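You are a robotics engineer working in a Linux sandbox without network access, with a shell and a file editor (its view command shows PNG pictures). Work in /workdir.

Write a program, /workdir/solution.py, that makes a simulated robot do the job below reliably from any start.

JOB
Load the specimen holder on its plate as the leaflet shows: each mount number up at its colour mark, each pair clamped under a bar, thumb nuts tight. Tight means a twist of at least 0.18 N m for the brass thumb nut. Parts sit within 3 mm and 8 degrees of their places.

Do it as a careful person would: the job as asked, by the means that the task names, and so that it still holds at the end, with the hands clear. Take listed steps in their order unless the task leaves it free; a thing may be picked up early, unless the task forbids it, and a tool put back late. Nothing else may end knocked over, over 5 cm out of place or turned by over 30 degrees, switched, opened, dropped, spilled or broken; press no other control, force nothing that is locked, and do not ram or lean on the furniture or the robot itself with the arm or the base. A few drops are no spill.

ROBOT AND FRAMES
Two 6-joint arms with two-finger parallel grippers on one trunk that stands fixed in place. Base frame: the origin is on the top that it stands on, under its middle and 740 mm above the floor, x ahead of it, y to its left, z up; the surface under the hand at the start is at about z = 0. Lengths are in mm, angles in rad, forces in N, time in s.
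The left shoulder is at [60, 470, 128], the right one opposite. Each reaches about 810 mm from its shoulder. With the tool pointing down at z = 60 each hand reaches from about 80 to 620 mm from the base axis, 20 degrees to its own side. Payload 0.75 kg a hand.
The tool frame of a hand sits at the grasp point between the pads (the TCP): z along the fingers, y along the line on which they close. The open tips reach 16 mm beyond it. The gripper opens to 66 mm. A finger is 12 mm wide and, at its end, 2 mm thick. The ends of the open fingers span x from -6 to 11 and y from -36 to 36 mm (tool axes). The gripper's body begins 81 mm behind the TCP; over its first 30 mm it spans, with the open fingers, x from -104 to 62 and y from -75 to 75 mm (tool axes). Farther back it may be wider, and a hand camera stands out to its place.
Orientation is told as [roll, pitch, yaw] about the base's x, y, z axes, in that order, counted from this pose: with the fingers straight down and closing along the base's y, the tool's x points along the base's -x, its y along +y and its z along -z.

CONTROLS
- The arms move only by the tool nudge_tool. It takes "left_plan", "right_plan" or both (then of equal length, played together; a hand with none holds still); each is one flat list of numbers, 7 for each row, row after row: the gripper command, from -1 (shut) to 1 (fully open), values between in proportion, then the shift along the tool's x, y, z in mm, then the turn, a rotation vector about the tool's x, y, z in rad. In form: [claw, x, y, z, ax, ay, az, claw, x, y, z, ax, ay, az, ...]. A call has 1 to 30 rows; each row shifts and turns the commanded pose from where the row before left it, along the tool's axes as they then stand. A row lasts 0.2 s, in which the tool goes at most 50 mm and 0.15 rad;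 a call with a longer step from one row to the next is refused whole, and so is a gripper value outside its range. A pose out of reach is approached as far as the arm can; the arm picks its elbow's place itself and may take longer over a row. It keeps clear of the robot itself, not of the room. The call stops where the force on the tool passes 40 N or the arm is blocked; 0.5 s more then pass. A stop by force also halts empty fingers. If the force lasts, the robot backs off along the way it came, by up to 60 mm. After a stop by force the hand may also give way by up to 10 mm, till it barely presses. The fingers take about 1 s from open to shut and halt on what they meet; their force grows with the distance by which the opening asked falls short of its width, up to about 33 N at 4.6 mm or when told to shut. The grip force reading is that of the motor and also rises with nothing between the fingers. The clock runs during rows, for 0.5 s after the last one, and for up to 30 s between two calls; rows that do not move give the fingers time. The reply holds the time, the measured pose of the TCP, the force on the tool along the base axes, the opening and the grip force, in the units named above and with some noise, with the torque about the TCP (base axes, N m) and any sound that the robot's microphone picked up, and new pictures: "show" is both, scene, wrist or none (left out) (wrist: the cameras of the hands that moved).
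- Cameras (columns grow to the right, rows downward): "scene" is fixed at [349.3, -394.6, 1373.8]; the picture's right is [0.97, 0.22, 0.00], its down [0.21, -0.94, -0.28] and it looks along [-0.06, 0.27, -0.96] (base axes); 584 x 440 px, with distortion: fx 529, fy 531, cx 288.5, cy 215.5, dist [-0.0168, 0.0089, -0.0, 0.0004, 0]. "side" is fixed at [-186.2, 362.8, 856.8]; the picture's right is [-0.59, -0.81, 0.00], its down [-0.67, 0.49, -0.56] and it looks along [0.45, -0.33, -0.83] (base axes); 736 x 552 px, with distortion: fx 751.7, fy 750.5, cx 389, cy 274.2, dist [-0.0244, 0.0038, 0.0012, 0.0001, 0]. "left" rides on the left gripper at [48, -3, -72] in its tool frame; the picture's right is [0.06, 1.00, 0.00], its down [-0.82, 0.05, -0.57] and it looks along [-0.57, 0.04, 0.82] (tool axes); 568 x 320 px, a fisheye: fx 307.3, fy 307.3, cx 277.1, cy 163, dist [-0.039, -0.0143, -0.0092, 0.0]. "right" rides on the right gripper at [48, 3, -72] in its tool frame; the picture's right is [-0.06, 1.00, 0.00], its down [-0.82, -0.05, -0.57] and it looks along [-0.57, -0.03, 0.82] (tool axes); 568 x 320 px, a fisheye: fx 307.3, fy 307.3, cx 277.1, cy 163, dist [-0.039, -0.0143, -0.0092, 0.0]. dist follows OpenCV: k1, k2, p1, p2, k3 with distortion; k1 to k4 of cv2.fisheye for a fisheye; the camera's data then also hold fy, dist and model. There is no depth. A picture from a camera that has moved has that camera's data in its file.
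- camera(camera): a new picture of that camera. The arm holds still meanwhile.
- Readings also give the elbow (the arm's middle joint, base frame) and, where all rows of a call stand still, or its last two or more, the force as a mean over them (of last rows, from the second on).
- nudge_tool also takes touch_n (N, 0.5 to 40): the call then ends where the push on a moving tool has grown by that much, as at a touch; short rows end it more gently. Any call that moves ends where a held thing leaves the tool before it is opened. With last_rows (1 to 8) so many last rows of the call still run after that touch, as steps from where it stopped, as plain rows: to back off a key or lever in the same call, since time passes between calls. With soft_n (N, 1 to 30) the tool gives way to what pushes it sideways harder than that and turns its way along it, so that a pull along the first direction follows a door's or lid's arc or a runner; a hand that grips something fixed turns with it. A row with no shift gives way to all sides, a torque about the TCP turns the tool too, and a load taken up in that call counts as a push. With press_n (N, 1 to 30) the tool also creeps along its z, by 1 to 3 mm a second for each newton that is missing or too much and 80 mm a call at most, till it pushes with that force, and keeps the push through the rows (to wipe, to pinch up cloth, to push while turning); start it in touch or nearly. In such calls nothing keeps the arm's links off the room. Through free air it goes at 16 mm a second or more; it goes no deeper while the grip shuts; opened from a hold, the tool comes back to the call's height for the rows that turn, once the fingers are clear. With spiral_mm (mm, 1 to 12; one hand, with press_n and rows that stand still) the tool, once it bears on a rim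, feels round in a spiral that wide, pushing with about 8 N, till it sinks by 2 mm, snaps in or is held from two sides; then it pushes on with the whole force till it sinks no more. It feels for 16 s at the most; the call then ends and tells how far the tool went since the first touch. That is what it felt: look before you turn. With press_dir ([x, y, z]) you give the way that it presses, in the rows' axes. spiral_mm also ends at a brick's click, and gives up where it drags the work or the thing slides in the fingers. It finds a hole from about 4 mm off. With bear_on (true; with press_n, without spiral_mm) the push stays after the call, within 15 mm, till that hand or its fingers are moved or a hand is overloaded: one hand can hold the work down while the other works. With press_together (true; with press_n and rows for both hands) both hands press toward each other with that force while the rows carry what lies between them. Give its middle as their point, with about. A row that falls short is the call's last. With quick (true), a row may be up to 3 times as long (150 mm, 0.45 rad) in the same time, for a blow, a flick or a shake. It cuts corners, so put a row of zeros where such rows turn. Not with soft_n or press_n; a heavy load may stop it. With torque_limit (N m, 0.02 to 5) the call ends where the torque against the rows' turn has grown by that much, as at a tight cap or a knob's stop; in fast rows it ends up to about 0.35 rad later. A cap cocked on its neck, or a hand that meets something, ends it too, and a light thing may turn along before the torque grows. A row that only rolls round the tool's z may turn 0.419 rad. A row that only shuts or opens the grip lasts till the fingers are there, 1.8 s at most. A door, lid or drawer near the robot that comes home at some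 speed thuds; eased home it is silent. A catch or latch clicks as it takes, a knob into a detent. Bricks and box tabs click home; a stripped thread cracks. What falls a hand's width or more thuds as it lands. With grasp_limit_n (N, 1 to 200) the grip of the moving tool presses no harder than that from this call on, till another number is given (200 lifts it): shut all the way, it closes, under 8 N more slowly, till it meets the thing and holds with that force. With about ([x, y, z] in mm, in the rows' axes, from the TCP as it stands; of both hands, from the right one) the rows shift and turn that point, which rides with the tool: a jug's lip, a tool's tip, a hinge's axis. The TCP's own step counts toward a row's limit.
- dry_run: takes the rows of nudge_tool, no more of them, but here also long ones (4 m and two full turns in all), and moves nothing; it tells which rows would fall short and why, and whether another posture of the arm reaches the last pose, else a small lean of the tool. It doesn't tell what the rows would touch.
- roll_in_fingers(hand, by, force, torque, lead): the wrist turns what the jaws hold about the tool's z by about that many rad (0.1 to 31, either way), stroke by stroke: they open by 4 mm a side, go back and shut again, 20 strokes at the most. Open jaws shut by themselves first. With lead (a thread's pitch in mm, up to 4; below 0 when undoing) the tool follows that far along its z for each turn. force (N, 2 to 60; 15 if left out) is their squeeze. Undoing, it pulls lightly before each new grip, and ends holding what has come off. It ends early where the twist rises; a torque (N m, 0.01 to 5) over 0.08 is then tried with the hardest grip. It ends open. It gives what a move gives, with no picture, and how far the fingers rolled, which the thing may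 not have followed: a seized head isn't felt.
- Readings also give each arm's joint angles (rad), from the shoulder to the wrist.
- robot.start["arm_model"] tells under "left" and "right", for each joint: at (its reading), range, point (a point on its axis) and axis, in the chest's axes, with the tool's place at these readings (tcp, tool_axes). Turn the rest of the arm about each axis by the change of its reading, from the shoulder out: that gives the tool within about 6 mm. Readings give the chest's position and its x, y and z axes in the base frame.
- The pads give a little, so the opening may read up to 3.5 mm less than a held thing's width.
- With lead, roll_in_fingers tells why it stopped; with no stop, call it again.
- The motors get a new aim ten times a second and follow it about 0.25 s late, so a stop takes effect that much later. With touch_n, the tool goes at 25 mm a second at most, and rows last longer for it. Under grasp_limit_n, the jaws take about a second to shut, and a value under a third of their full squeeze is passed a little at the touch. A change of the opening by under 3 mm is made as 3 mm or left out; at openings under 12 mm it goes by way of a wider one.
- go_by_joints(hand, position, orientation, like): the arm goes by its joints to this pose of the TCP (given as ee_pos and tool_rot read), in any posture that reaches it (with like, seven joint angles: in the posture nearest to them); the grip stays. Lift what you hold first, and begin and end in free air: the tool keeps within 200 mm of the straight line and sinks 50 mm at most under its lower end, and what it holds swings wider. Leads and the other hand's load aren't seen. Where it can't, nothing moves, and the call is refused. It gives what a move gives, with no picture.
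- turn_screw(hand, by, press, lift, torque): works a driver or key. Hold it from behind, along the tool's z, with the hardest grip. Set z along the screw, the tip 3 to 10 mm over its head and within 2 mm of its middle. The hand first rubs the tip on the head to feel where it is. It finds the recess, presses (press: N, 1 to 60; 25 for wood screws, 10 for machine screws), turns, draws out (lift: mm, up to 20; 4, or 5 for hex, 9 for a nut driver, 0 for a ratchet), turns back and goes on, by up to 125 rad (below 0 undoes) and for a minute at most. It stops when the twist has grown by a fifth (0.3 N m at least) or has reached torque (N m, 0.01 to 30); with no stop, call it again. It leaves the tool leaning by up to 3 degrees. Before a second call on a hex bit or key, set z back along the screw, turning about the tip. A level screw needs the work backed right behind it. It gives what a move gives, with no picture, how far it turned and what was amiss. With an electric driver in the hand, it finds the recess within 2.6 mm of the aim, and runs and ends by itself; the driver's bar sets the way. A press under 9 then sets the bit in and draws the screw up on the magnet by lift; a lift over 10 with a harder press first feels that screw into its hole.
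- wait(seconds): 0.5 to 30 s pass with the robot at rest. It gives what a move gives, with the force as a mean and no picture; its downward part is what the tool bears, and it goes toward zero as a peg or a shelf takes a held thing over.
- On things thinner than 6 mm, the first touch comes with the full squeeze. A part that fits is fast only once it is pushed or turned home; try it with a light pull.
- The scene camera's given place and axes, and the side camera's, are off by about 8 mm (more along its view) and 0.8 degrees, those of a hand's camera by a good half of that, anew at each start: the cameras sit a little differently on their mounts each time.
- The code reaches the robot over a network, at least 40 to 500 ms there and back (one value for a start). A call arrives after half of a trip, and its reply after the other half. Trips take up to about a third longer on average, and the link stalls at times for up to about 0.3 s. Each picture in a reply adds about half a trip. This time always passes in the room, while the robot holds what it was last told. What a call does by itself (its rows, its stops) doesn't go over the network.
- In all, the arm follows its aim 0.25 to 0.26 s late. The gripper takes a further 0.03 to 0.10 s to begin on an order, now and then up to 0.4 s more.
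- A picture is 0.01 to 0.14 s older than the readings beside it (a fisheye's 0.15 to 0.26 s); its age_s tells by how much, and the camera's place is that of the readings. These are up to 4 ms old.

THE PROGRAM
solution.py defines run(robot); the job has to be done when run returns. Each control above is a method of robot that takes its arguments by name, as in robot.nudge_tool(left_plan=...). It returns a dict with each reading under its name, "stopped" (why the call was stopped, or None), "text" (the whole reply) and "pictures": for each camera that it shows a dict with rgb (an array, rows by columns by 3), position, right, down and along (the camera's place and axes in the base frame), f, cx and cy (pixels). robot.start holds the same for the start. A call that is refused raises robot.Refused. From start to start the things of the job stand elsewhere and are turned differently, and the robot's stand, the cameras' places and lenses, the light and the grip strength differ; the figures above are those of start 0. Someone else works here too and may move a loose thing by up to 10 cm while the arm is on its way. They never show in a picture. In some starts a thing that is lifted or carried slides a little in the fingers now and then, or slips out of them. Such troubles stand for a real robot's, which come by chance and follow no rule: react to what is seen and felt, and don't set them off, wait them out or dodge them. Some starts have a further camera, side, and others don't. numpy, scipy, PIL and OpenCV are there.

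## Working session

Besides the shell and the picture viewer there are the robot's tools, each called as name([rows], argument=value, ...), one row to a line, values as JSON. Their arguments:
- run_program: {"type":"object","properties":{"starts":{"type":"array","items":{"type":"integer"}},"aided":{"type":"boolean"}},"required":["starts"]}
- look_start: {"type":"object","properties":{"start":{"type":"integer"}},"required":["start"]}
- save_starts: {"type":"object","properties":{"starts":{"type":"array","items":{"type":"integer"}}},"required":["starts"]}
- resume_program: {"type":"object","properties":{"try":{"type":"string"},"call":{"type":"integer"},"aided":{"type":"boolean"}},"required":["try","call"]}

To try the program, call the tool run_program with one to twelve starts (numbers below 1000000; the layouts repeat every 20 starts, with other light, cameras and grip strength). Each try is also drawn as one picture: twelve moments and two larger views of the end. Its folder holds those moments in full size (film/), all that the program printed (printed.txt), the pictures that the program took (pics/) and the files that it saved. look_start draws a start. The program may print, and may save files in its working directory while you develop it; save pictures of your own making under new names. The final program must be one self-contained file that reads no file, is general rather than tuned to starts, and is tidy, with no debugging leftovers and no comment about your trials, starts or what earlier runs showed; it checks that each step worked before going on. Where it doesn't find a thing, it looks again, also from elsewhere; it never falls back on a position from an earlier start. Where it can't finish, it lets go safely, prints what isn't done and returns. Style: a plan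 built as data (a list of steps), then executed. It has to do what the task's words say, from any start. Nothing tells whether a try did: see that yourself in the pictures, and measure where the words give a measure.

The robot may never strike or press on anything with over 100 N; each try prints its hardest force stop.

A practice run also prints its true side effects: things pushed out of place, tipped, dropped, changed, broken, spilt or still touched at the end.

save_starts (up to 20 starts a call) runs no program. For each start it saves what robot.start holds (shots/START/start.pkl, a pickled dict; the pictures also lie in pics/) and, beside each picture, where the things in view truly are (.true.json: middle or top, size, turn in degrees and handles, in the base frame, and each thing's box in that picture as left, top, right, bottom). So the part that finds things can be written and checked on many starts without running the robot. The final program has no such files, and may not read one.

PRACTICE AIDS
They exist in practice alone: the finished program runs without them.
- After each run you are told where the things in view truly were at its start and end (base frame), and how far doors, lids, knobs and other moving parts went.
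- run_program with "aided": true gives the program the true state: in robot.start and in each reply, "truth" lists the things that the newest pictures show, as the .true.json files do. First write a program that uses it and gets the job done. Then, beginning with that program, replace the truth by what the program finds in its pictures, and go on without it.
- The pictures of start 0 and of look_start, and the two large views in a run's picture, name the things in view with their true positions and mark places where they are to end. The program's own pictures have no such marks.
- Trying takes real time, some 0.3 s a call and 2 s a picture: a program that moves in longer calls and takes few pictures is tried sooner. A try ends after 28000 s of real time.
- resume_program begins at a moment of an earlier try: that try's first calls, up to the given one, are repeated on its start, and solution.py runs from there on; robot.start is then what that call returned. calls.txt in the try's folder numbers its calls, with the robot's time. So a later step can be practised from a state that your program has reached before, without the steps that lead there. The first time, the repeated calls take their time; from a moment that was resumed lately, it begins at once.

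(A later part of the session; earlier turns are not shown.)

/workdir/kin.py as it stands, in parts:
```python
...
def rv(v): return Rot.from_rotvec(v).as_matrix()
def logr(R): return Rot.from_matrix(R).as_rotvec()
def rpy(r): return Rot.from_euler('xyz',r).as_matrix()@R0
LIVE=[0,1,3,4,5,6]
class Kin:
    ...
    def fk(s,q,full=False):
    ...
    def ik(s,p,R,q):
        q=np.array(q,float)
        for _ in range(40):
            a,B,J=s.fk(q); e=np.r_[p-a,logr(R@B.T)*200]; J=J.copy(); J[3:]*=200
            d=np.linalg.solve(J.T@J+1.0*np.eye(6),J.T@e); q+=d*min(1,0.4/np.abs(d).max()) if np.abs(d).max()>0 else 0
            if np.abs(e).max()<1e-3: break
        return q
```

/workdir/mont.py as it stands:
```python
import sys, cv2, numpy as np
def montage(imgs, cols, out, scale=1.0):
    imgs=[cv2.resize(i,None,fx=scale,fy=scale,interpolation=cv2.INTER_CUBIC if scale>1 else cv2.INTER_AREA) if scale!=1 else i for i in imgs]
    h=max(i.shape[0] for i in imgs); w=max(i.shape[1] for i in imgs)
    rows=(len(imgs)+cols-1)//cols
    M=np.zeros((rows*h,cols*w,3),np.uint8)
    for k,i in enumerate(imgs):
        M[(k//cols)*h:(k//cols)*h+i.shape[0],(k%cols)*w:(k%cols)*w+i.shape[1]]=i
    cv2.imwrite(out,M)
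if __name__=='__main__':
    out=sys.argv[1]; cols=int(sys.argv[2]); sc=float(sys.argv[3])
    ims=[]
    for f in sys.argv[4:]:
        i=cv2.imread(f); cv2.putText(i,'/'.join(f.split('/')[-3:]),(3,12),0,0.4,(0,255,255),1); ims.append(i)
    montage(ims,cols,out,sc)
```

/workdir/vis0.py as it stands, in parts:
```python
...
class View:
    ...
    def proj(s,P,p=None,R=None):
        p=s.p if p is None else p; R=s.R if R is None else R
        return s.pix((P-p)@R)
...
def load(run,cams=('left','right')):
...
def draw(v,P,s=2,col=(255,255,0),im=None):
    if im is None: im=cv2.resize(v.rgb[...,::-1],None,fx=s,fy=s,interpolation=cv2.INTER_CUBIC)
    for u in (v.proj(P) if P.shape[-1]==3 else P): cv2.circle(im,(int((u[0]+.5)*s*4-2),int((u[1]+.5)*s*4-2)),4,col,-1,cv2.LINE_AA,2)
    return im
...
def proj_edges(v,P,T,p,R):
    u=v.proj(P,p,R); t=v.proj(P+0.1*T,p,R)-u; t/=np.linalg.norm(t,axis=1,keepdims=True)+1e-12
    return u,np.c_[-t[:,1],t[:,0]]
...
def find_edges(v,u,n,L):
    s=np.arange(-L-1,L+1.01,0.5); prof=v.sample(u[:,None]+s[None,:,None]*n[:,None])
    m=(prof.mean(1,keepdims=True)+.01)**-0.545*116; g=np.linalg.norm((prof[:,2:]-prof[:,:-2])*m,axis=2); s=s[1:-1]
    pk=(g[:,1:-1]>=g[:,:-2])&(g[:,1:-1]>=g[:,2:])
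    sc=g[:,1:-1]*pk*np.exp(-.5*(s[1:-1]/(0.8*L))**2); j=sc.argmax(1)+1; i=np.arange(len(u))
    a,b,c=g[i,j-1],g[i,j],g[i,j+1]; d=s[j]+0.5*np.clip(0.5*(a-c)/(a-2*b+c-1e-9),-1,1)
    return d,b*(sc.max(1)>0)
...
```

View /workdir/v/m.png

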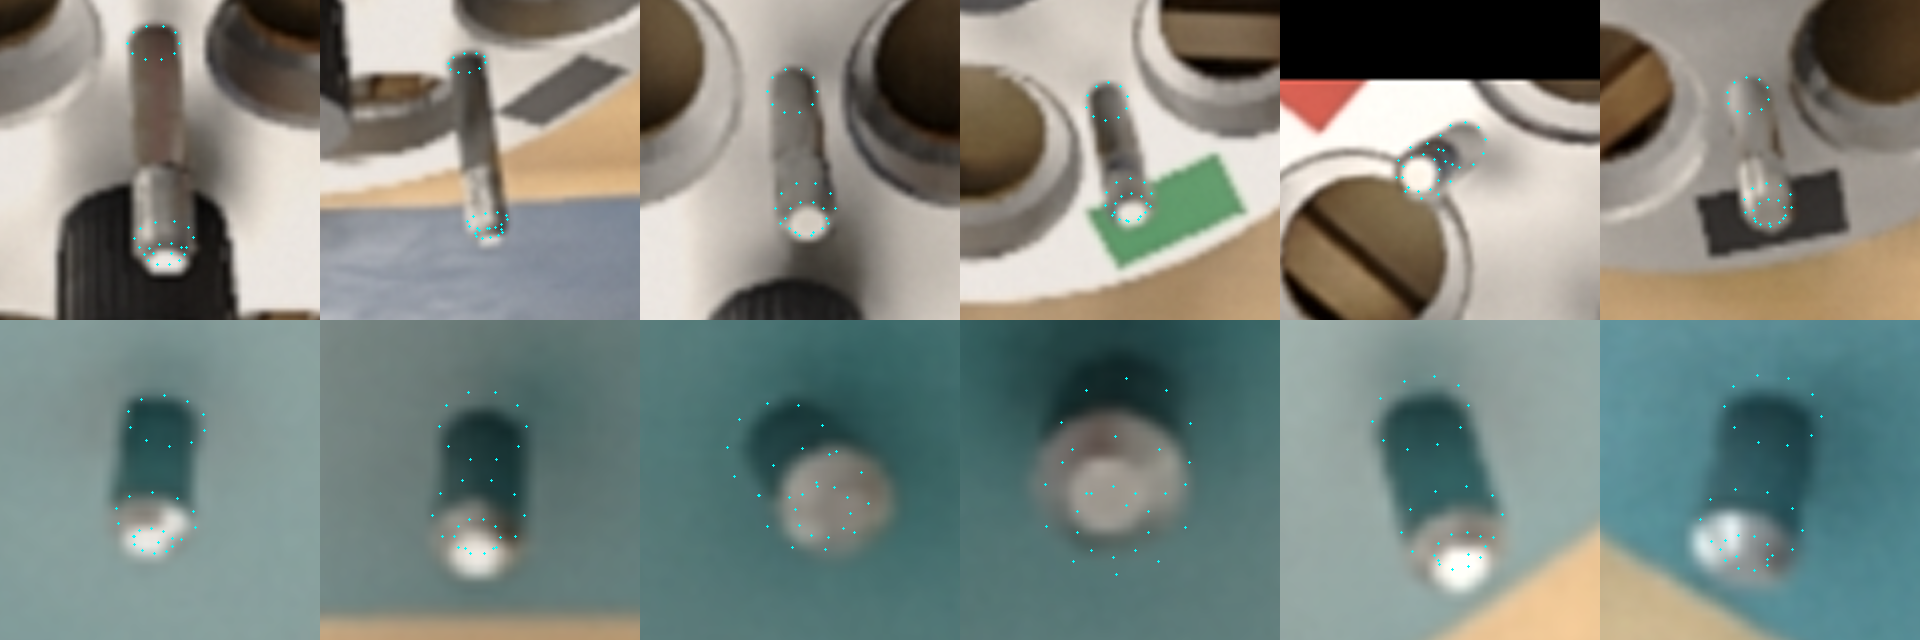

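```bash
cd /workdir; cat > t6.py <<'EOF'
from vis0 import *
np.set_printoptions(precision=0,suppress=True,linewidth=200)
for run,h in(('runs/004_start1','left'),('runs/004_start7','right')):
    log=pickle.load(open(run+'/log.pkl','rb')); K=Kin(log[0][2],h); prev=K.at; qc=K.at
    for n,k,r in log:
        if h+'_plan' in k:
            qj=np.array(r[h+'_joint angles'])[LIVE]
            q=K.ik(np.array(r[h+'_ee_pos']),rpy(r[h+'_tool_rot']),qj); qc=K.ik(*r['cmd'][h],qj)
            print(h,(q-prev)*1000,(qc-q)*1000,np.array(r[h+'_ee_pos'])-r['cmd'][h][0],r[h+'_ft_force'],r[h+'_finger_gap']); prev=q
EOF
python3 t6.py; python3 mont.py v/m.png 4 0.85 runs/004_start0/pics/{040,042,044,046}_left.png runs/004_start1/pics/{040,042,044,046}_left.png runs/004_start7/pics/*right.png
```

```text
left [  70.  -23.  581.    1. -576.   73.] [ 1.  1.  9.  0. -3. -2.] [ 2. -0.  3.] [-0.1, 0.2, 1.2] 66.1
left [ -35.   98.  201.    0. -300.  -36.] [-4.  4.  7.  0. -4. -6.] [ 2. -1.  3.] [1.3, 0.5, 1.3] 66.1
left [ 439.  110. -452.   -5.  354.  439.] [ 1.  4. -8.  5. -1. -1.] [-1.  3. -1.] [-2.0, 1.9, -0.7] 66.1
left [  -1.   72.  150.    0. -229.    2.] [  2.   1.  11.   5. -10.  -2.] [2. 0. 4.] [-0.3, -0.2, 2.0] 66.1
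left [-191.  330. -281.  247.  387. -247.] [ -1.   7.  -6.  10.   3. -10.] [-0.  2.  0.] [-3.6, 2.2, -1.1] 66.1
left [  -6.   -9. -109.   51.  228.   24.] [ -4. -20.  -4.   7.   3.   2.] [-0.  0. -8.] [0.9, 0.0, -2.0] 66.1
left [ 137. -231.  310. -301. -604. -629.] [  1. -17.   8.   8.  -8. -10.] [ 2.  1. -4.] [2.7, -2.3, 0.1] 66.1
left [   1.   -1.    1.   -0.   -0. -774.] [  1. -16.   8.   7.  -8.  -5.] [ 1.  1. -3.] [1.3, -1.7, -0.3] 66.1
left [  -0.   -1.    0.    3.   -1. 2359.] [  0. -15.   7.   6.  -8.   4.] [ 1.  1. -3.] [2.1, -1.9, -0.1] 66.1
left [ 126. -106.  199.   -2.  -95. -662.] [  5. -16.   6.   8.  -3.  -4.] [ 2.  1. -3.] [1.3, -1.2, -0.4] 66.1
left [ 234.  -99.  215. -349. -240.  451.] [  9. -12.   3.   4.  -3.   5.] [ 2.  2. -2.] [1.8, -2.4, -0.5] 66.1
left [   0.  545. -959.  345.  534. -227.] [-2. -2. -7. 12. -1. -0.] [ 0.  2. -3.] [-1.9, 2.9, -0.9] 66.1
left [ -24.   -7.  139.    4. -117. -821.] [ -1. -25.   3.   7.  -3.  -2.] [  1.   1. -10.] [2.0, -4.0, -0.6] 66.1
left [ -32.   -1.   25.   -3.  -27. -803.] [ -0. -23.  11.   9. -11.  -1.] [ 2.  0. -7.] [2.1, -3.1, 0.4] 66.1
left [-172.  244. -442.  431.  597. 1416.] [-2. -3.  3. 14. -5. -3.] [ 1.  2. -1.] [-3.7, 4.2, -0.9] 66.1
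left [ 203. -264.  374. -426. -507.  184.] [ -0. -24.   5.   5.  -6.   1.] [ 1.  1. -9.] [2.7, -3.8, -0.1] 50.0
left [-0. -3.  3. -0. -3. -0.] [  0. -21.   2.   5.  -3.   1.] [ 1.  1. -8.] [2.2, -3.9, -0.3] 32.9
left [ 1. -1.  1. -5. -0.  1.] [ -0. -20.   1.  10.  -3.  -0.] [ 1.  1. -8.] [0.7, -1.5, -0.2] 16.9
left [-0. -1.  0.  1.  2. -1.] [ -0. -19.   1.   9.  -5.   1.] [ 1.  2. -8.] [0.4, -0.7, -0.4] 0.0
left [-574. -802.  431.    4.  345. -571.] [ 1. -7.  3.  4.  7. -0.] [ 3. -0. -1.] [1.2, -0.3, 1.6] 65.5
right [ -540. -1173.  1417.    11.  -265.  -538.] [ 9.  1. -3. -9. 11. 11.] [ 2.  1. -1.] [1.7, 1.9, 0.7] 66.0
right [ -63.  155.  246.    3. -402.  -69.] [  2.  12.  -9. -12.   6.  11.] [-2.  1.  1.] [-0.3, 0.0, 1.4] 66.0
right [ 429.  257. -321.   -4.   66.  433.] [  7.  17. -19.  -8.  10.  12.] [-2. -3.  0.] [-1.4, -2.1, -1.1] 66.0
right [  81.    9.  265.   -2. -280.   79.] [10. 14. -3. -6.  3. 17.] [ 2. -1.  4.] [-0.4, -0.2, 2.1] 66.0
right [-462.  -65.  171.    6.  -92. -469.] [ -6.  -6.  -1. -13.   5.   8.] [-1.  4. -2.] [2.6, 0.8, 0.2] 66.0
right [ 279. -292.  366. -452. -348.  626.] [ 12.   1.  -4. -14.  15.  17.] [ 0.  0. -1.] [2.5, 0.6, 0.9] 66.0
right [  317.   699. -1197.   438.   760.   -16.] [  0.  12. -12.   2.  10.  -0.] [-0. -1.  2.] [-2.3, -3.2, -0.9] 66.0
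right [  33.  121.  -50.   -1.  -63. -761.] [ 2.  9. -7.  3. -1. -5.] [ 0. -2.  2.] [-2.5, -2.9, 0.1] 66.0
right [ -25.    3.   23.    1.  -28. -805.] [-3.  4.  8.  1. -8.  1.] [-0.  1.  4.] [0.1, 1.8, 0.3] 66.0
right [-185.  242. -424.  452.  578. 1413.] [-2.  6.  2.  1.  1. 10.] [-0.  1.  3.] [-1.3, -2.2, -0.5] 66.0
right [ 198. -264.  390. -446. -505.  167.] [  2. -18.   9.  -3.  -3.   8.] [ 1.  1. -6.] [2.7, 4.1, 0.0] 50.1
right [ 1. -1.  2. -2. -1.  1.] [  2. -17.   7.  -1.  -2.   7.] [ 1.  1. -6.] [2.0, 3.0, -0.1] 33.0
right [-0. -0.  0. -0.  0. -0.] [  2. -16.   7.  -1.  -2.   7.] [ 1.  1. -5.] [2.7, 3.4, 0.2] 17.0
right [ 1. -1.  1. -1. -2.  1.] [  1. -15.   6.  -0.  -0.   6.] [ 1.  1. -5.] [2.4, 2.6, -0.4] 0.0
right [-614. -863.  532.    8.  312. -608.] [20.  2. -7. -9. 15. 19.] [ 2. -2. -2.] [2.4, 1.0, -0.1] 66.0[ WARN:0@0.007] global loadsave.cpp:275 findDecoder imread_('runs/004_start0/pics/040_left.png'): can't open/read file: check file path/integrity
Traceback (most recent call last):
  File "/workdir/mont.py", line 15, in <module>
    montage(ims,cols,out,sc)
    ~~~~~~~^^^^^^^^^^^^^^^^^
  File "/workdir/mont.py", line 3, in montage
    imgs=[cv2.resize(i,None,fx=scale,fy=scale,interpolation=cv2.INTER_CUBIC if scale>1 else cv2.INTER_AREA) if scale!=1 else i for i in imgs]
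          ~~~~~~~~~~^^^^^^^^^^^^^^^^^^^^^^^^^^^^^^^^^^^^^^^^^^^^^^^^^^^^^^^^^^^^^^^^^^^^^^^^^^^^^^^^^^^^^^^
cv2.error: OpenCV(4.12.0) /io/opencv/modules/imgproc/src/resize.cpp:4208: error: (-215:Assertion failed) !ssize.empty() in function 'resize'
```

View /workdir/v/m.png

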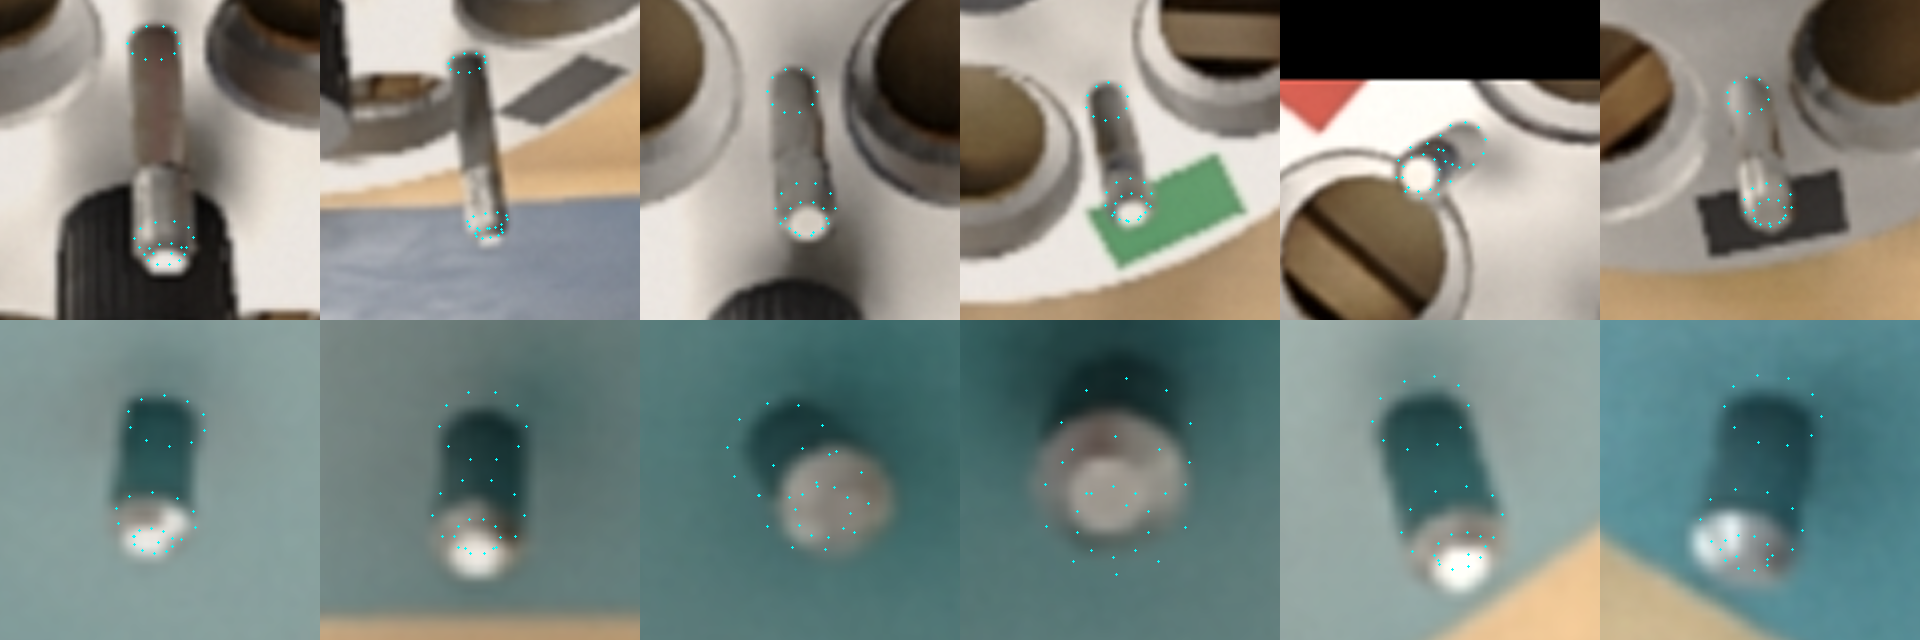

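```bash
cd /workdir; python3 -c "
import cv2,glob
from mont import montage
ims=[]
for s in (0,1):
    L=sorted(glob.glob(f'runs/004_start{s}/pics/*left.png'))[1:]
    ims+=[cv2.imread(L[i]) for i in (11,16,18)]
import numpy as np
ims=[(255*(i/255.)**0.55).astype(np.uint8) for i in ims]
montage(ims,3,'v/m.png',1.15)
"; ls runs/004_start1/film
```

```text
00_0s.png
01_6s.png
02_19s.png
03_25s.png
04_32s.png
05_43s.png
06_51s.png
07_65s.png
08_70s.png
09_76s.png
10_84s.png
11_84s.png
```

View /workdir/v/m.png

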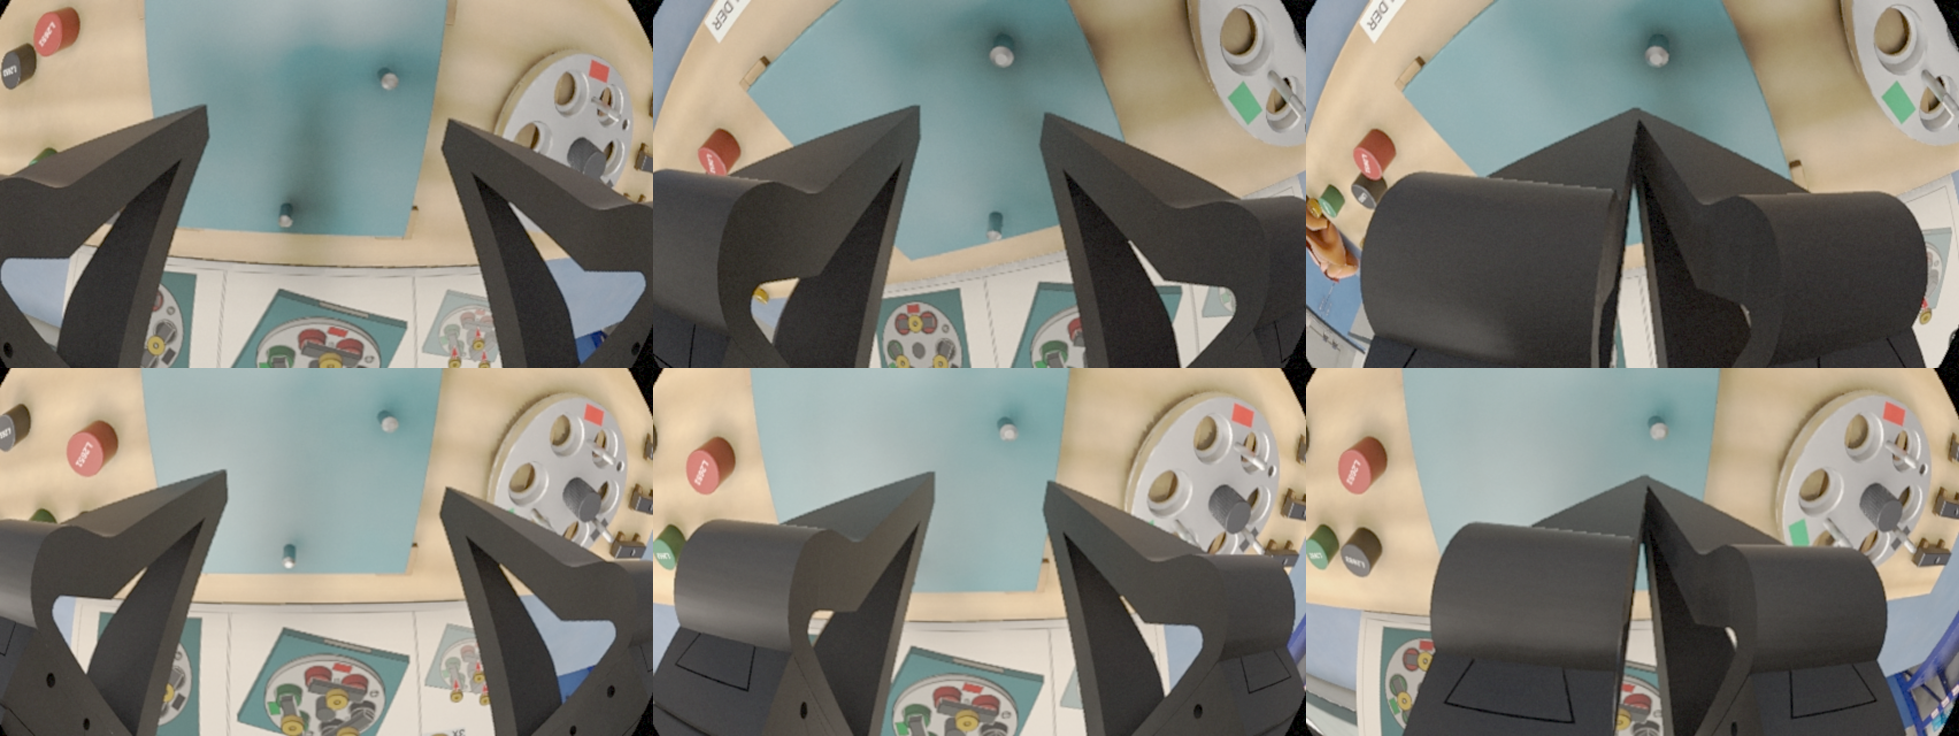

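View /workdir/runs/004_start1/film.png

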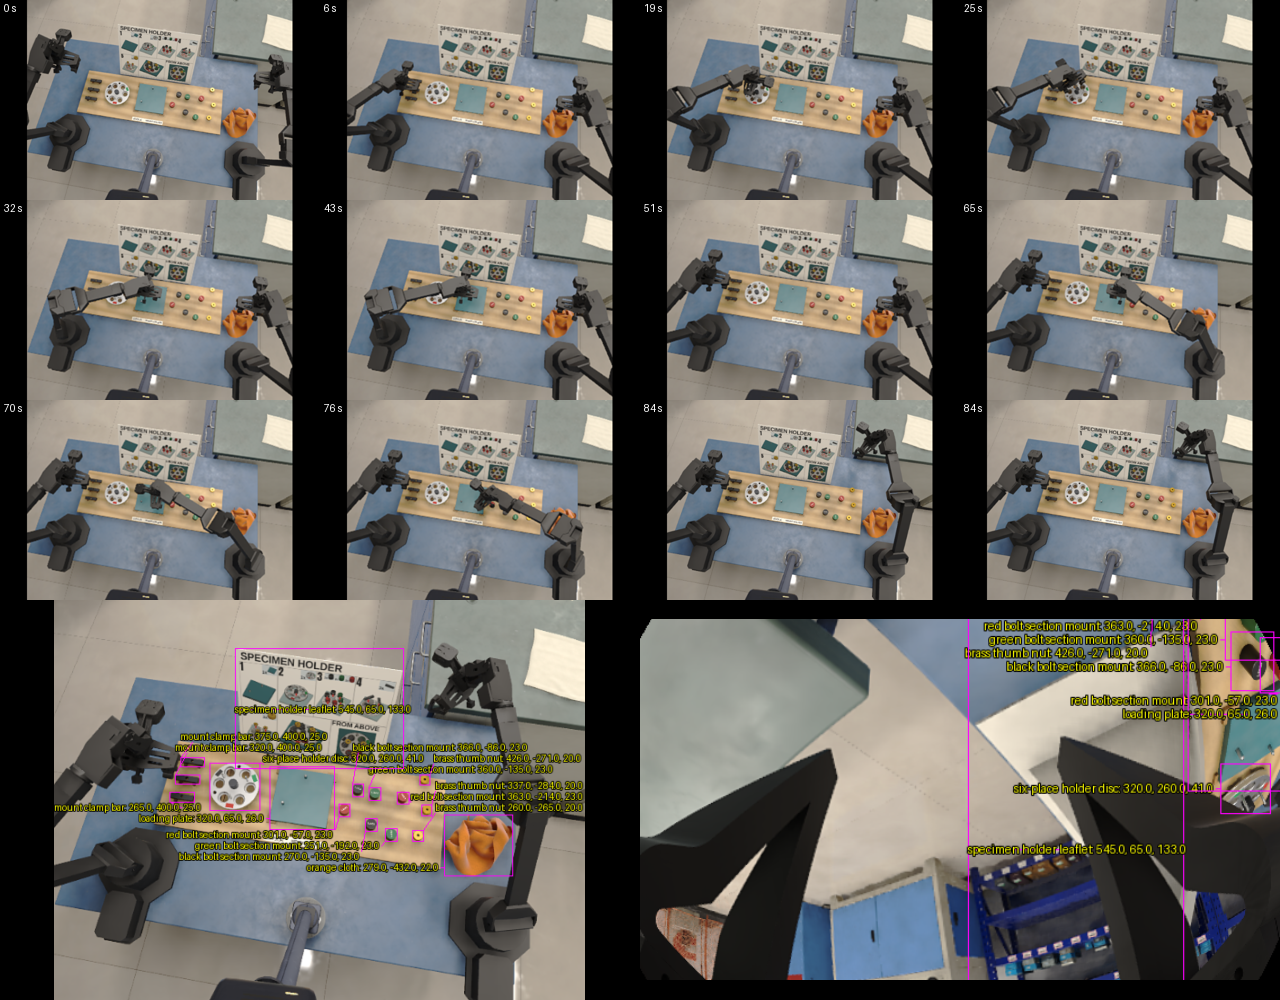

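```bash
cd /workdir; cat > t7.py <<'EOF'
from vis0 import *
np.set_printoptions(precision=2,suppress=True,linewidth=200)
for run in('runs/004_start0','runs/004_start1'):
    log=pickle.load(open(run+'/log.pkl','rb')); bad={'left':0,'right':0}
    for n,k,r in log:
      for h in bad:
        if h+'_plan' in k:
            e=np.array(r[h+'_ee_pos'])-r['cmd'][h][0]; a=logr(rpy(r[h+'_tool_rot'])@r['cmd'][h][1].T)
            if (np.linalg.norm(e)>14 or np.linalg.norm(a)>.06) and bad[h]<3:
                bad[h]+=1; print(run,h,r['cmd'][h][0],e,a,r[h+'_joint angles'],len(k[h+'_plan'])//7,{a:b for a,b in r.items() if not a.startswith(('left_','right_','chest','truth','cmd','text','pict'))})
EOF
python3 t7.py
```

```text
runs/004_start0 left [300.   0. 130.] [  0.5   4.1 -16.9] [-0.18 -0.19 -0.6 ] [1.007, 1.075, 0.0, 0.225, 0.278, 2.131, 0.482] 15 {'stopped': None, 'clock': 38.5, 'left hand out of reach, approached as far as the arm can': 'row 9 (row 9: the arm is stretched; short by 3.0 mm and 0.052 rad)', "left joints allow a turn about the tool's z of": [3.491, -2.443], 'real': 1.9627971649169922}
runs/004_start0 left [290.   0. 120.] [  3.3   9.8 -30.3] [-0.16 -0.17 -0.6 ] [1.105, 0.45, 0.0, 1.417, -0.01, 1.047, 0.508] 6 {'stopped': None, 'clock': 40.6, "left joints allow a turn about the tool's z of": [3.491, -2.443], 'real': 1.7720012664794922}
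runs/004_start0 left [290.   0. 120.] [  4.2  10.4 -30.1] [-0.16 -0.18 -0.6 ] [1.107, 0.447, 0.0, 1.424, -0.017, 1.04, 0.513] 2 {'stopped': None, 'clock': 42.1, "left joints allow a turn about the tool's z of": [3.491, -2.443], 'real': 1.0204684734344482}
runs/004_start1 right [300.  20.  90.] [  1.6  -1.6 -16. ] [-0.03  0.   -0.01] [1.117, 0.775, 0.0, 0.888, -0.016, 1.511, -0.447] 8 {'stopped': None, 'clock': 70.0, "right joints allow a turn about the tool's z of": [3.491, -2.618], 'real': 1.9267137050628662}
runs/004_start1 right [300.  20. 130.] [  2.8  -2.4 -31.6] [ 0.3  -0.32  1.04] [1.075, 1.059, 0.0, 0.274, 0.101, 2.0, 0.026] 15 {'stopped': None, 'clock': 72.2, 'right hand out of reach, approached as far as the arm can': 'row 5 (row 5: the arm is stretched; short by 3.0 mm and 0.052 rad)', "right joints allow a turn about the tool's z of": [2.967, -2.967], 'real': 1.755901575088501}
runs/004_start1 right [290.  20. 120.] [  9.7  -8.3 -46.4] [ 0.29 -0.3   1.03] [1.08, 0.454, 0.0, 1.506, 0.11, 0.799, -0.028] 6 {'stopped': None, 'clock': 74.4, "right joints allow a turn about the tool's z of": [2.967, -2.967], 'real': 1.575474500656128}
```

```bash
cd /workdir; cat > t8.py <<'EOF'
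from vis0 import *
from mont import montage
from scipy.optimize import least_squares
np.set_printoptions(precision=2,suppress=True,linewidth=200)
CAM={0:([-3.45,-3.38,-0.6],[-0.56,0.12,-0.02]),1:([0.85,-4.88,-9.9],[0.48,-0.35,-0.05]),7:([-2.5,-3.18,-1.19],[0.08,0.2,0])}
VV=[]
for s in CAM:
    log,V=load(f'runs/004_start{s}')
    for i in (11,15,16,17):
        v=V[i]; v.cp=v.tR.T@(v.p-v.tp)+CAM[s][0]; v.cR=rv(np.radians(CAM[s][1]))@v.tR.T@v.R; v.s=s; v.mask=np.zeros(v.rgb.shape[:2],bool); VV.append(v)
        if i==11: print(s,v.cp)
# corner extraction
for s in CAM:
  pts={}
  for v in [v for v in VV if v.s==s]:
    g=cv2.GaussianBlur(v.rgb,(0,0),.7).astype(int); m=(g.max(2)<75).astype(np.uint8)
    m=cv2.morphologyEx(m,cv2.MORPH_OPEN,np.ones((2,2),np.uint8)); n,l=cv2.connectedComponents(m); m=np.isin(l,[a for a in set(l[-3:,100:470].ravel()) if a])
    mid=int(v.proj(np.array([0,0,10.]),v.cp,v.cR)[0]); ys,xs=np.nonzero(m[:150]); P=np.c_[xs,ys]
    for sd in(-1,1):
        Q=P[(P[:,0]-mid)*sd>0]
        a=Q[np.argmax(-sd*Q[:,0]*1.0-Q[:,1]*1.0)]; b=Q[np.argmax(-sd*Q[:,0]*1.0+Q[:,1]*0.17)]
        pts.setdefault('A',[]).append((v,sd,a)); pts.setdefault('B',[]).append((v,sd,b))
  for k,L in pts.items():
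    r=least_squares(lambda x:np.ravel([v.proj(np.array([x[0],x[3]+sd*(v.gap/2+x[1]),x[2]]),v.cp,v.cR)-u for v,sd,u in L]),[0,0,15,0],loss='soft_l1'); print(s,k,r.x,np.abs(r.fun).mean())
EOF
python3 t8.py
```

```text
0 [ 43.01  -6.08 -71.44]
1 [ 47.48  -7.38 -80.68]
7 [ 44.14  -5.53 -71.98]
0 A [33.89 -7.82 -0.91 -2.67] 26.248347208194815
0 B [21.13 -7.9  -1.39 -2.02] 20.102277967144396
1 A [ 7.94  0.59 14.6   0.23] 0.3678283080295799
1 B [-1.84  0.35 13.47  0.26] 0.8200324866211117
7 A [ 7.89  0.4  14.12  0.26] 0.6662344112851306
7 B [-2.39  0.25 13.64  0.48] 1.064860080942938
```

```bash
mkdir -p /workdir/src; cd /workdir; cat > src/a_geom.py <<'EOF'
import itertools
from dataclasses import dataclass, field
from functools import cached_property

import cv2
import numpy as np

cv2.setNumThreads(1)


# ---------------------------------------------------------------- poses

X, Y, Z = np.eye(3)
DEG = np.pi / 180


def unit(v):
    return v / (np.linalg.norm(v, axis=-1, keepdims=True) + 1e-12)


def rot(w):
    """Rotation matrix of a rotation vector."""
    return cv2.Rodrigues(np.asarray(w, float))[0]


def rotvec(R):
    """Rotation vector of a rotation matrix."""
    w = np.array([R[2, 1] - R[1, 2], R[0, 2] - R[2, 0], R[1, 0] - R[0, 1]]) / 2
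    sin, cos = np.linalg.norm(w), (np.trace(R) - 1) / 2
    if sin < 1e-4 and cos < 0:
        return cv2.Rodrigues(np.ascontiguousarray(R))[0].ravel()
    return w * (np.arctan2(sin, cos) / sin if sin > 1e-12 else 1.0)


def pose(p=(0, 0, 0), R=np.eye(3)):
    T = np.eye(4)
    T[:3, :3], T[:3, 3] = R, p
    return T


def from_axes(p, axes):
    """Pose from three axes that are given with few digits."""
    u, _, vt = np.linalg.svd(np.array(axes, float).T)
    return pose(p, u @ vt)


def inv(T):
    return pose(-T[:3, :3].T @ T[:3, 3], T[:3, :3].T)


def apply(T, P):
    return np.asarray(P, float) @ T[:3, :3].T + T[:3, 3]


def shifted(T, d):
    return pose(T[:3, 3] + d, T[:3, :3])


def nudged(T, x):
    """T shifted by x[:3] and turned about its own origin by x[3:], in the outer axes."""
    return pose(T[:3, 3] + x[:3], rot(x[3:]) @ T[:3, :3])


def gap(A, B):
    """The x for which nudged(B, x) is A."""
    return np.r_[A[:3, 3] - B[:3, 3], rotvec(A[:3, :3] @ B[:3, :3].T)]


def flat(p, yaw=0.0):
    return pose(p, rot(Z * yaw))


def yaw_of(T):
    return np.arctan2(T[1, 0], T[0, 0])


def tilt_of(T):
    return np.arccos(np.clip(T[2, 2], -1, 1))


def wrap(a, period=2 * np.pi):
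    return (a + period / 2) % period - period / 2


def polar(r, a, z=0.0):
    return np.array([r * np.cos(a), r * np.sin(a), z])


DOWN = np.diag([-1.0, 1.0, -1.0])


def hand_pose(p, yaw=0.0, lean=0.0):
    """Tool pose with the fingers down, leaning by `lean` about the line on which they close."""
    return pose(p, rot(Z * yaw) @ rot(Y * lean) @ DOWN)


def spread(shift, turn, axes=np.eye(3)):
    """Information matrix of a pose from its standard deviations (mm, degrees) along given axes."""
    L = np.zeros((6, 6))
    L[:3, :3] = axes @ np.diag(1 / np.square(np.ones(3) * shift)) @ axes.T
    L[3:, 3:] = axes @ np.diag(1 / np.square(np.ones(3) * turn * DEG)) @ axes.T
    return L


# ---------------------------------------------------------------- shapes

@dataclass
class Solid:
    """An upright box or cylinder in its part's frame, with round holes (x, y, radius)."""
    centre: np.ndarray
    half: np.ndarray
    round: bool
    holes: tuple = ()

    def distance(self, P):
        d = np.abs(P - self.centre)
        if self.round:
            d = np.c_[np.hypot(d[:, 0], d[:, 1]) - self.half[0], d[:, 2] - self.half[2]]
        else:
            d = d - self.half
        return np.linalg.norm(np.maximum(d, 0), axis=1) + np.minimum(d.max(1), 0)

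    def hides(self, P, eye, margin):
        """Which of the points the solid, grown by margin, hides from the eye."""
        o, d, half = P - self.centre, eye - P + 1e-9, self.half + margin
        a, b = (-half - o) / d, (half - o) / d
        t0, t1 = np.maximum(np.minimum(a, b).max(1), 0), np.minimum(np.maximum(a, b).min(1), 1)
        if self.round:
            dd, od = (d[:, :2] ** 2).sum(1), (o[:, :2] * d[:, :2]).sum(1)
            root = np.sqrt(np.maximum(od ** 2 - dd * ((o[:, :2] ** 2).sum(1) - half[0] ** 2), 0))
            t0, t1 = np.maximum(t0, (-od - root) / dd), np.minimum(t1, (-od + root) / dd)
        hidden = t1 > t0
        for x, y, r in self.holes:
            ends = [np.hypot(*(P[:, :2] + t[:, None] * d[:, :2] - (x, y)).T) for t in (t0, t1)]
            hidden &= np.maximum(*ends) > r - margin
        return hidden


def cylinder(r, z0, z1, at=(0, 0), holes=()):
    return Solid(np.array([at[0], at[1], (z0 + z1) / 2]), np.array([r, r, (z1 - z0) / 2]), True, holes)


def box(hx, hy, z0, z1, at=(0, 0), holes=()):
    return Solid(np.array([at[0], at[1], (z0 + z1) / 2]), np.array([hx, hy, (z1 - z0) / 2]), False, holes)


def ring(r, z, at=(0, 0), n=32):
    """Edge samples are rows of a point and its tangent."""
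    a = (np.arange(n) + 0.5) * 2 * np.pi / n
    return np.c_[at[0] + r * np.cos(a), at[1] + r * np.sin(a), z + 0 * a, -np.sin(a), np.cos(a), 0 * a]


def line(a, b, step):
    a, b = np.array(a, float), np.array(b, float)
    n = max(2, round(np.linalg.norm(b - a) / step))
    t = (np.arange(n)[:, None] + 1) / (n + 1)
    return np.c_[a + t * (b - a), np.tile(unit(b - a), (n, 1))]


CORNERS = np.array([(-1, -1), (1, -1), (1, 1), (-1, 1)])


def frame(hx, hy, z, step, at=(0, 0)):
    c = np.c_[CORNERS * (hx, hy) + at, np.full(4, z)]
    return np.vstack([line(c[i - 1], c[i], step) for i in range(4)])


def moved(T, edges):
    return np.c_[apply(T, edges[:, :3]), edges[:, 3:] @ T[:3, :3].T]


@dataclass
class Shape:
    solids: list
    edges: np.ndarray = field(default_factory=lambda: np.zeros((0, 6)))
    outlined: list = field(default_factory=list)

    def edges_from(self, eye):
        """The edges that the eye sees, with the outlines of the round sides."""
        E = [self.edges]
        for s in self.outlined:
            dx, dy = (eye - s.centre)[:2]
            if np.hypot(dx, dy) > 1.5 * s.half[0]:
                for side in (-1, 1):
                    p = s.centre + polar(s.half[0], np.arctan2(dy, dx) + side * np.arccos(s.half[0] / np.hypot(dx, dy)))
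                    E.append(line(p - Z * s.half[2], p + Z * s.half[2], 3))
        E = np.vstack(E)
        return E[~self.hides(E[:, :3], eye, -0.3)]

    def hides(self, P, eye, margin):
        return np.any([s.hides(P, eye, margin) for s in self.solids], axis=0)

    def distance(self, P):
        return np.min([s.distance(P) for s in self.solids], axis=0)


# The work's frame has its origin on the bench under the middle of the loading plate, x away from the robot.
BOARD_TOP, PLATE_TOP, PIN_TOP = 12.0, 24.0, 40.0
BOARD_MIDDLE, BOARD_HALF, PLATE_HALF = (-10.0, 0.0), (130.0, 400.0), 80.0
PINS = [polar(58, a * DEG) for a in (0, 120)]

# Heights on the disc count from its underside.
DISC_RADIUS, LEDGE, DISC_TOP, KNOB_TOP, STUD_TOP = 69.0, 3.0, 12.0, 34.0, 42.0
MARKS = {'red': 180 * DEG, 'green': 300 * DEG, 'black': 60 * DEG}
POCKETS = {c: [polar(45, a + s * 30 * DEG) for s in (-1, 1)] for c, a in MARKS.items()}
STUDS = {c: polar(39, a) for c, a in MARKS.items()}


def board_shape():
    pins = [cylinder(4, PLATE_TOP, PIN_TOP - 3, p) for p in PINS]
    solids = [box(*BOARD_HALF, 0, BOARD_TOP, BOARD_MIDDLE), box(PLATE_HALF, PLATE_HALF, BOARD_TOP, PLATE_TOP)]
    edges = [frame(*BOARD_HALF, BOARD_TOP, 7, BOARD_MIDDLE), frame(PLATE_HALF, PLATE_HALF, PLATE_TOP, 4)]
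    return Shape(solids + pins, np.vstack(edges), pins)


def disc_shape():
    pockets = [p for pair in POCKETS.values() for p in pair]
    holes = tuple((p[0], p[1], 16.0) for p in pockets)
    knob = cylinder(12, DISC_TOP, KNOB_TOP)
    studs = [cylinder(3, DISC_TOP, STUD_TOP - 1, p) for p in STUDS.values()]
    edges = [ring(DISC_RADIUS + 0.2, DISC_TOP, n=120), ring(12, KNOB_TOP)]
    edges += [ring(16.7, DISC_TOP, p, 20) for p in pockets] + [ring(12, LEDGE, p, 20) for p in pockets]
    edges += [ring(5.2, DISC_TOP, p, 8) for p in PINS]
    edges += [moved(flat(polar(60, a), a), frame(6, 11, DISC_TOP, 2.5)) for a in MARKS.values()]
    return Shape([cylinder(DISC_RADIUS, 0, DISC_TOP, holes=holes), knob] + studs, np.vstack(edges), [knob] + studs)


def mount_shape():
    body = cylinder(15, -11, 11)
    return Shape([body], np.vstack([ring(15, 11), ring(15, -11)]), [body])


def nut_shape():
    head, collar = cylinder(13, -2.5, 7.5), cylinder(7, -7.5, -2.5)
    rings = [ring(12.7, 7.5), ring(13, -2.5), ring(3.5, 7.5, n=16), ring(7, -7.5, n=16), ring(3.5, -7.5, n=12)]
    return Shape([head, collar], np.vstack(rings), [head, collar])


def bar_shape():
    posts = [line((*c, -5), (*c, 5), 3) for c in CORNERS * (33, 8)]
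    faces = [e for z in (-5, 5) for e in (frame(33, 8, z, 3), ring(4.3, z, n=14))]
    return Shape([box(33, 8, -5, 5)], np.vstack(faces + posts))


@dataclass(eq=False)
class Thing:
    kind: str
    shape: Shape
    T: np.ndarray
    colour: str = ''

    @property
    def p(self):
        return self.T[:3, 3]

    def distance(self, P):
        return self.shape.distance(apply(inv(self.T), P))

    def hides(self, P, eye, margin):
        back = inv(self.T)
        return self.shape.hides(apply(back, P), apply(back, eye), margin)

    def edges_from(self, eye):
        return moved(self.T, self.shape.edges_from(apply(inv(self.T), eye)))


SHAPES = {'disc': disc_shape(), 'mount': mount_shape(), 'nut': nut_shape(), 'bar': bar_shape()}
BOARD = Thing('board', board_shape(), np.eye(4))
EOF
cat > t9.py <<'EOF'
# finger outline fit
from vis0 import *
from mont import montage
np.set_printoptions(precision=2,suppress=True,linewidth=200)
CAM={0:([-3.45,-3.38,-0.6],[-0.56,0.12,-0.02]),1:([0.85,-4.88,-9.9],[0.48,-0.35,-0.05]),7:([-2.5,-3.18,-1.19],[0.08,0.2,0])}
VV=[]
for s in CAM:
    log,V=load(f'runs/004_start{s}')
    for i in (11,15,16,17):
        v=V[i]; v.cp=v.tR.T@(v.p-v.tp)+CAM[s][0]; v.cR=rv(np.radians(CAM[s][1]))@v.tR.T@v.R; v.s=s; v.mask=np.zeros(v.rgb.shape[:2],bool); VV.append(v)
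def model(x,gap):
    P=[];T=[]
    for sd in(-1,1):
        m=lambda a:np.array([a[0],sd*(gap/2+a[1]),a[2]])
        A=m(x[0:3]);B=m(x[3:6]); A2=m([x[6],x[7],-12]); B2=m([x[8],x[9],-25]); A1=m([x[0],x[10],x[2]])
        for a,b,n in((A1,A2,14),(A,B,6),(B,B2,14)):
            t=(np.arange(n)+1.)/(n+1); P.append(a+t[:,None]*(b-a)); T.append(np.tile((b-a)/np.linalg.norm(b-a),(n,1)))
    return np.vstack(P),np.vstack(T)
x=np.array([8.2,0,15,-2.2,0,15,12,16,-12,1,1.]); x0=x.copy()
for L in(20,15,12,9,6,4,3,3,2,2):
    Js=[];ds=[];ws=[]
    for v in VV:
        P,T=model(x,v.gap); u,n=proj_edges(v,P,T,v.cp,v.cR); d,g=find_edges(v,u,n,L)
        Js.append(np.stack([((v.proj(model(x+e,v.gap)[0],v.cp,v.cR)-u)*n).sum(1)*10 for e in .1*np.eye(len(x))],1)); ds.append(d); ws.append((g>5)/(1+(d/(.4*L))**2))
    J=np.vstack(Js);d=np.concatenate(ds);w=np.concatenate(ws)
    lam=np.ones(len(x))*.05; lam[[2,5]]=20
    x=x+np.linalg.solve(J.T@(J*w[:,None])+np.diag(lam),J.T@(w*d)+lam*(x0-x))
print(x,[np.median(np.abs(a)).round(2) for a in ds])
# knuckle and base by triangulating nothing: overlay a grid of guesses
ims=[]
for v in (VV[0],VV[2],VV[4],VV[6]):
    v.rgb=(255*(v.rgb/255.)**.55).astype(np.uint8); im=draw(v,v.proj(model(x,v.gap)[0],v.cp,v.cR),1.6)
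    H=[(8.2,0,15),(8.2,2,15),(14,18,-12),(26,9,-28),(26,45,-28),(14,50,-55),(-22,50,-75),(-22,1,-75),(-2.2,0,15)]
    for sd in(-1,1):
        Q=np.array([(a,sd*(v.gap/2+b),c) for a,b,c in H]); Q=np.vstack([np.linspace(Q[i-1],Q[i],15) for i in range(len(Q))]); draw(v,v.proj(Q,v.cp,v.cR),1.6,(0,0,255),im)
    ims.append(im)
montage(ims,2,'v/m.png')
EOF
python3 t9.py
python3 - <<'EOF'
from vis0 import *
for s in (0,1,7):
  log=pickle.load(open(f'runs/004_start{s}/log.pkl','rb'))
  for h in('left','right'):
    K=Kin(log[0][2],h); e=np.array([K.fk(np.array(r[h+'_joint angles'])[LIVE])[0]-r[h+'_ee_pos'] for n,k,r in log if h+'_plan' in k]); print(h,e.mean(0).round(2),e.std(0).round(2), np.linalg.norm(np.diff(K.pt,axis=0),axis=1).round(1), np.linalg.norm(K.p-K.pt[4]).round(1))
EOF
```

```text
[  8.35   0.1   14.98  -1.68  -0.01  14.93  13.63  14.22 -15.86   3.95   2.  ] [np.float64(0.82), np.float64(0.31), np.float64(0.52), np.float64(0.33), np.float64(0.39), np.float64(0.45), np.float64(1.0), np.float64(0.61), np.float64(1.38), np.float64(1.39), np.float64(0.74), np.float64(0.79)]
left [-0.05 -0.06  0.14] [0.31 0.31 0.28] [ 48.  305.9 200.1  99.9 104.7] 199.7
right [ 0.07  0.1  -0.05] [0.19 0.26 0.21] [ 48.  305.9 200.   99.9 104.7] 199.7
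left [ 0.05  0.   -0.08] [0.26 0.22 0.32] [ 48.  305.9 200.  100.  104.7] 199.7
right [ 0.03 -0.04 -0.01] [0.21 0.25 0.41] [ 48.  305.9 200.   99.9 104.7] 199.7
left [ 0.01 -0.08 -0.03] [0.23 0.3  0.33] [ 48.  305.9 200.  100.  104.7] 199.7
right [-0.01 -0.01 -0.09] [0.27 0.27 0.27] [ 48.  305.9 200.  100.  104.7] 199.7
```

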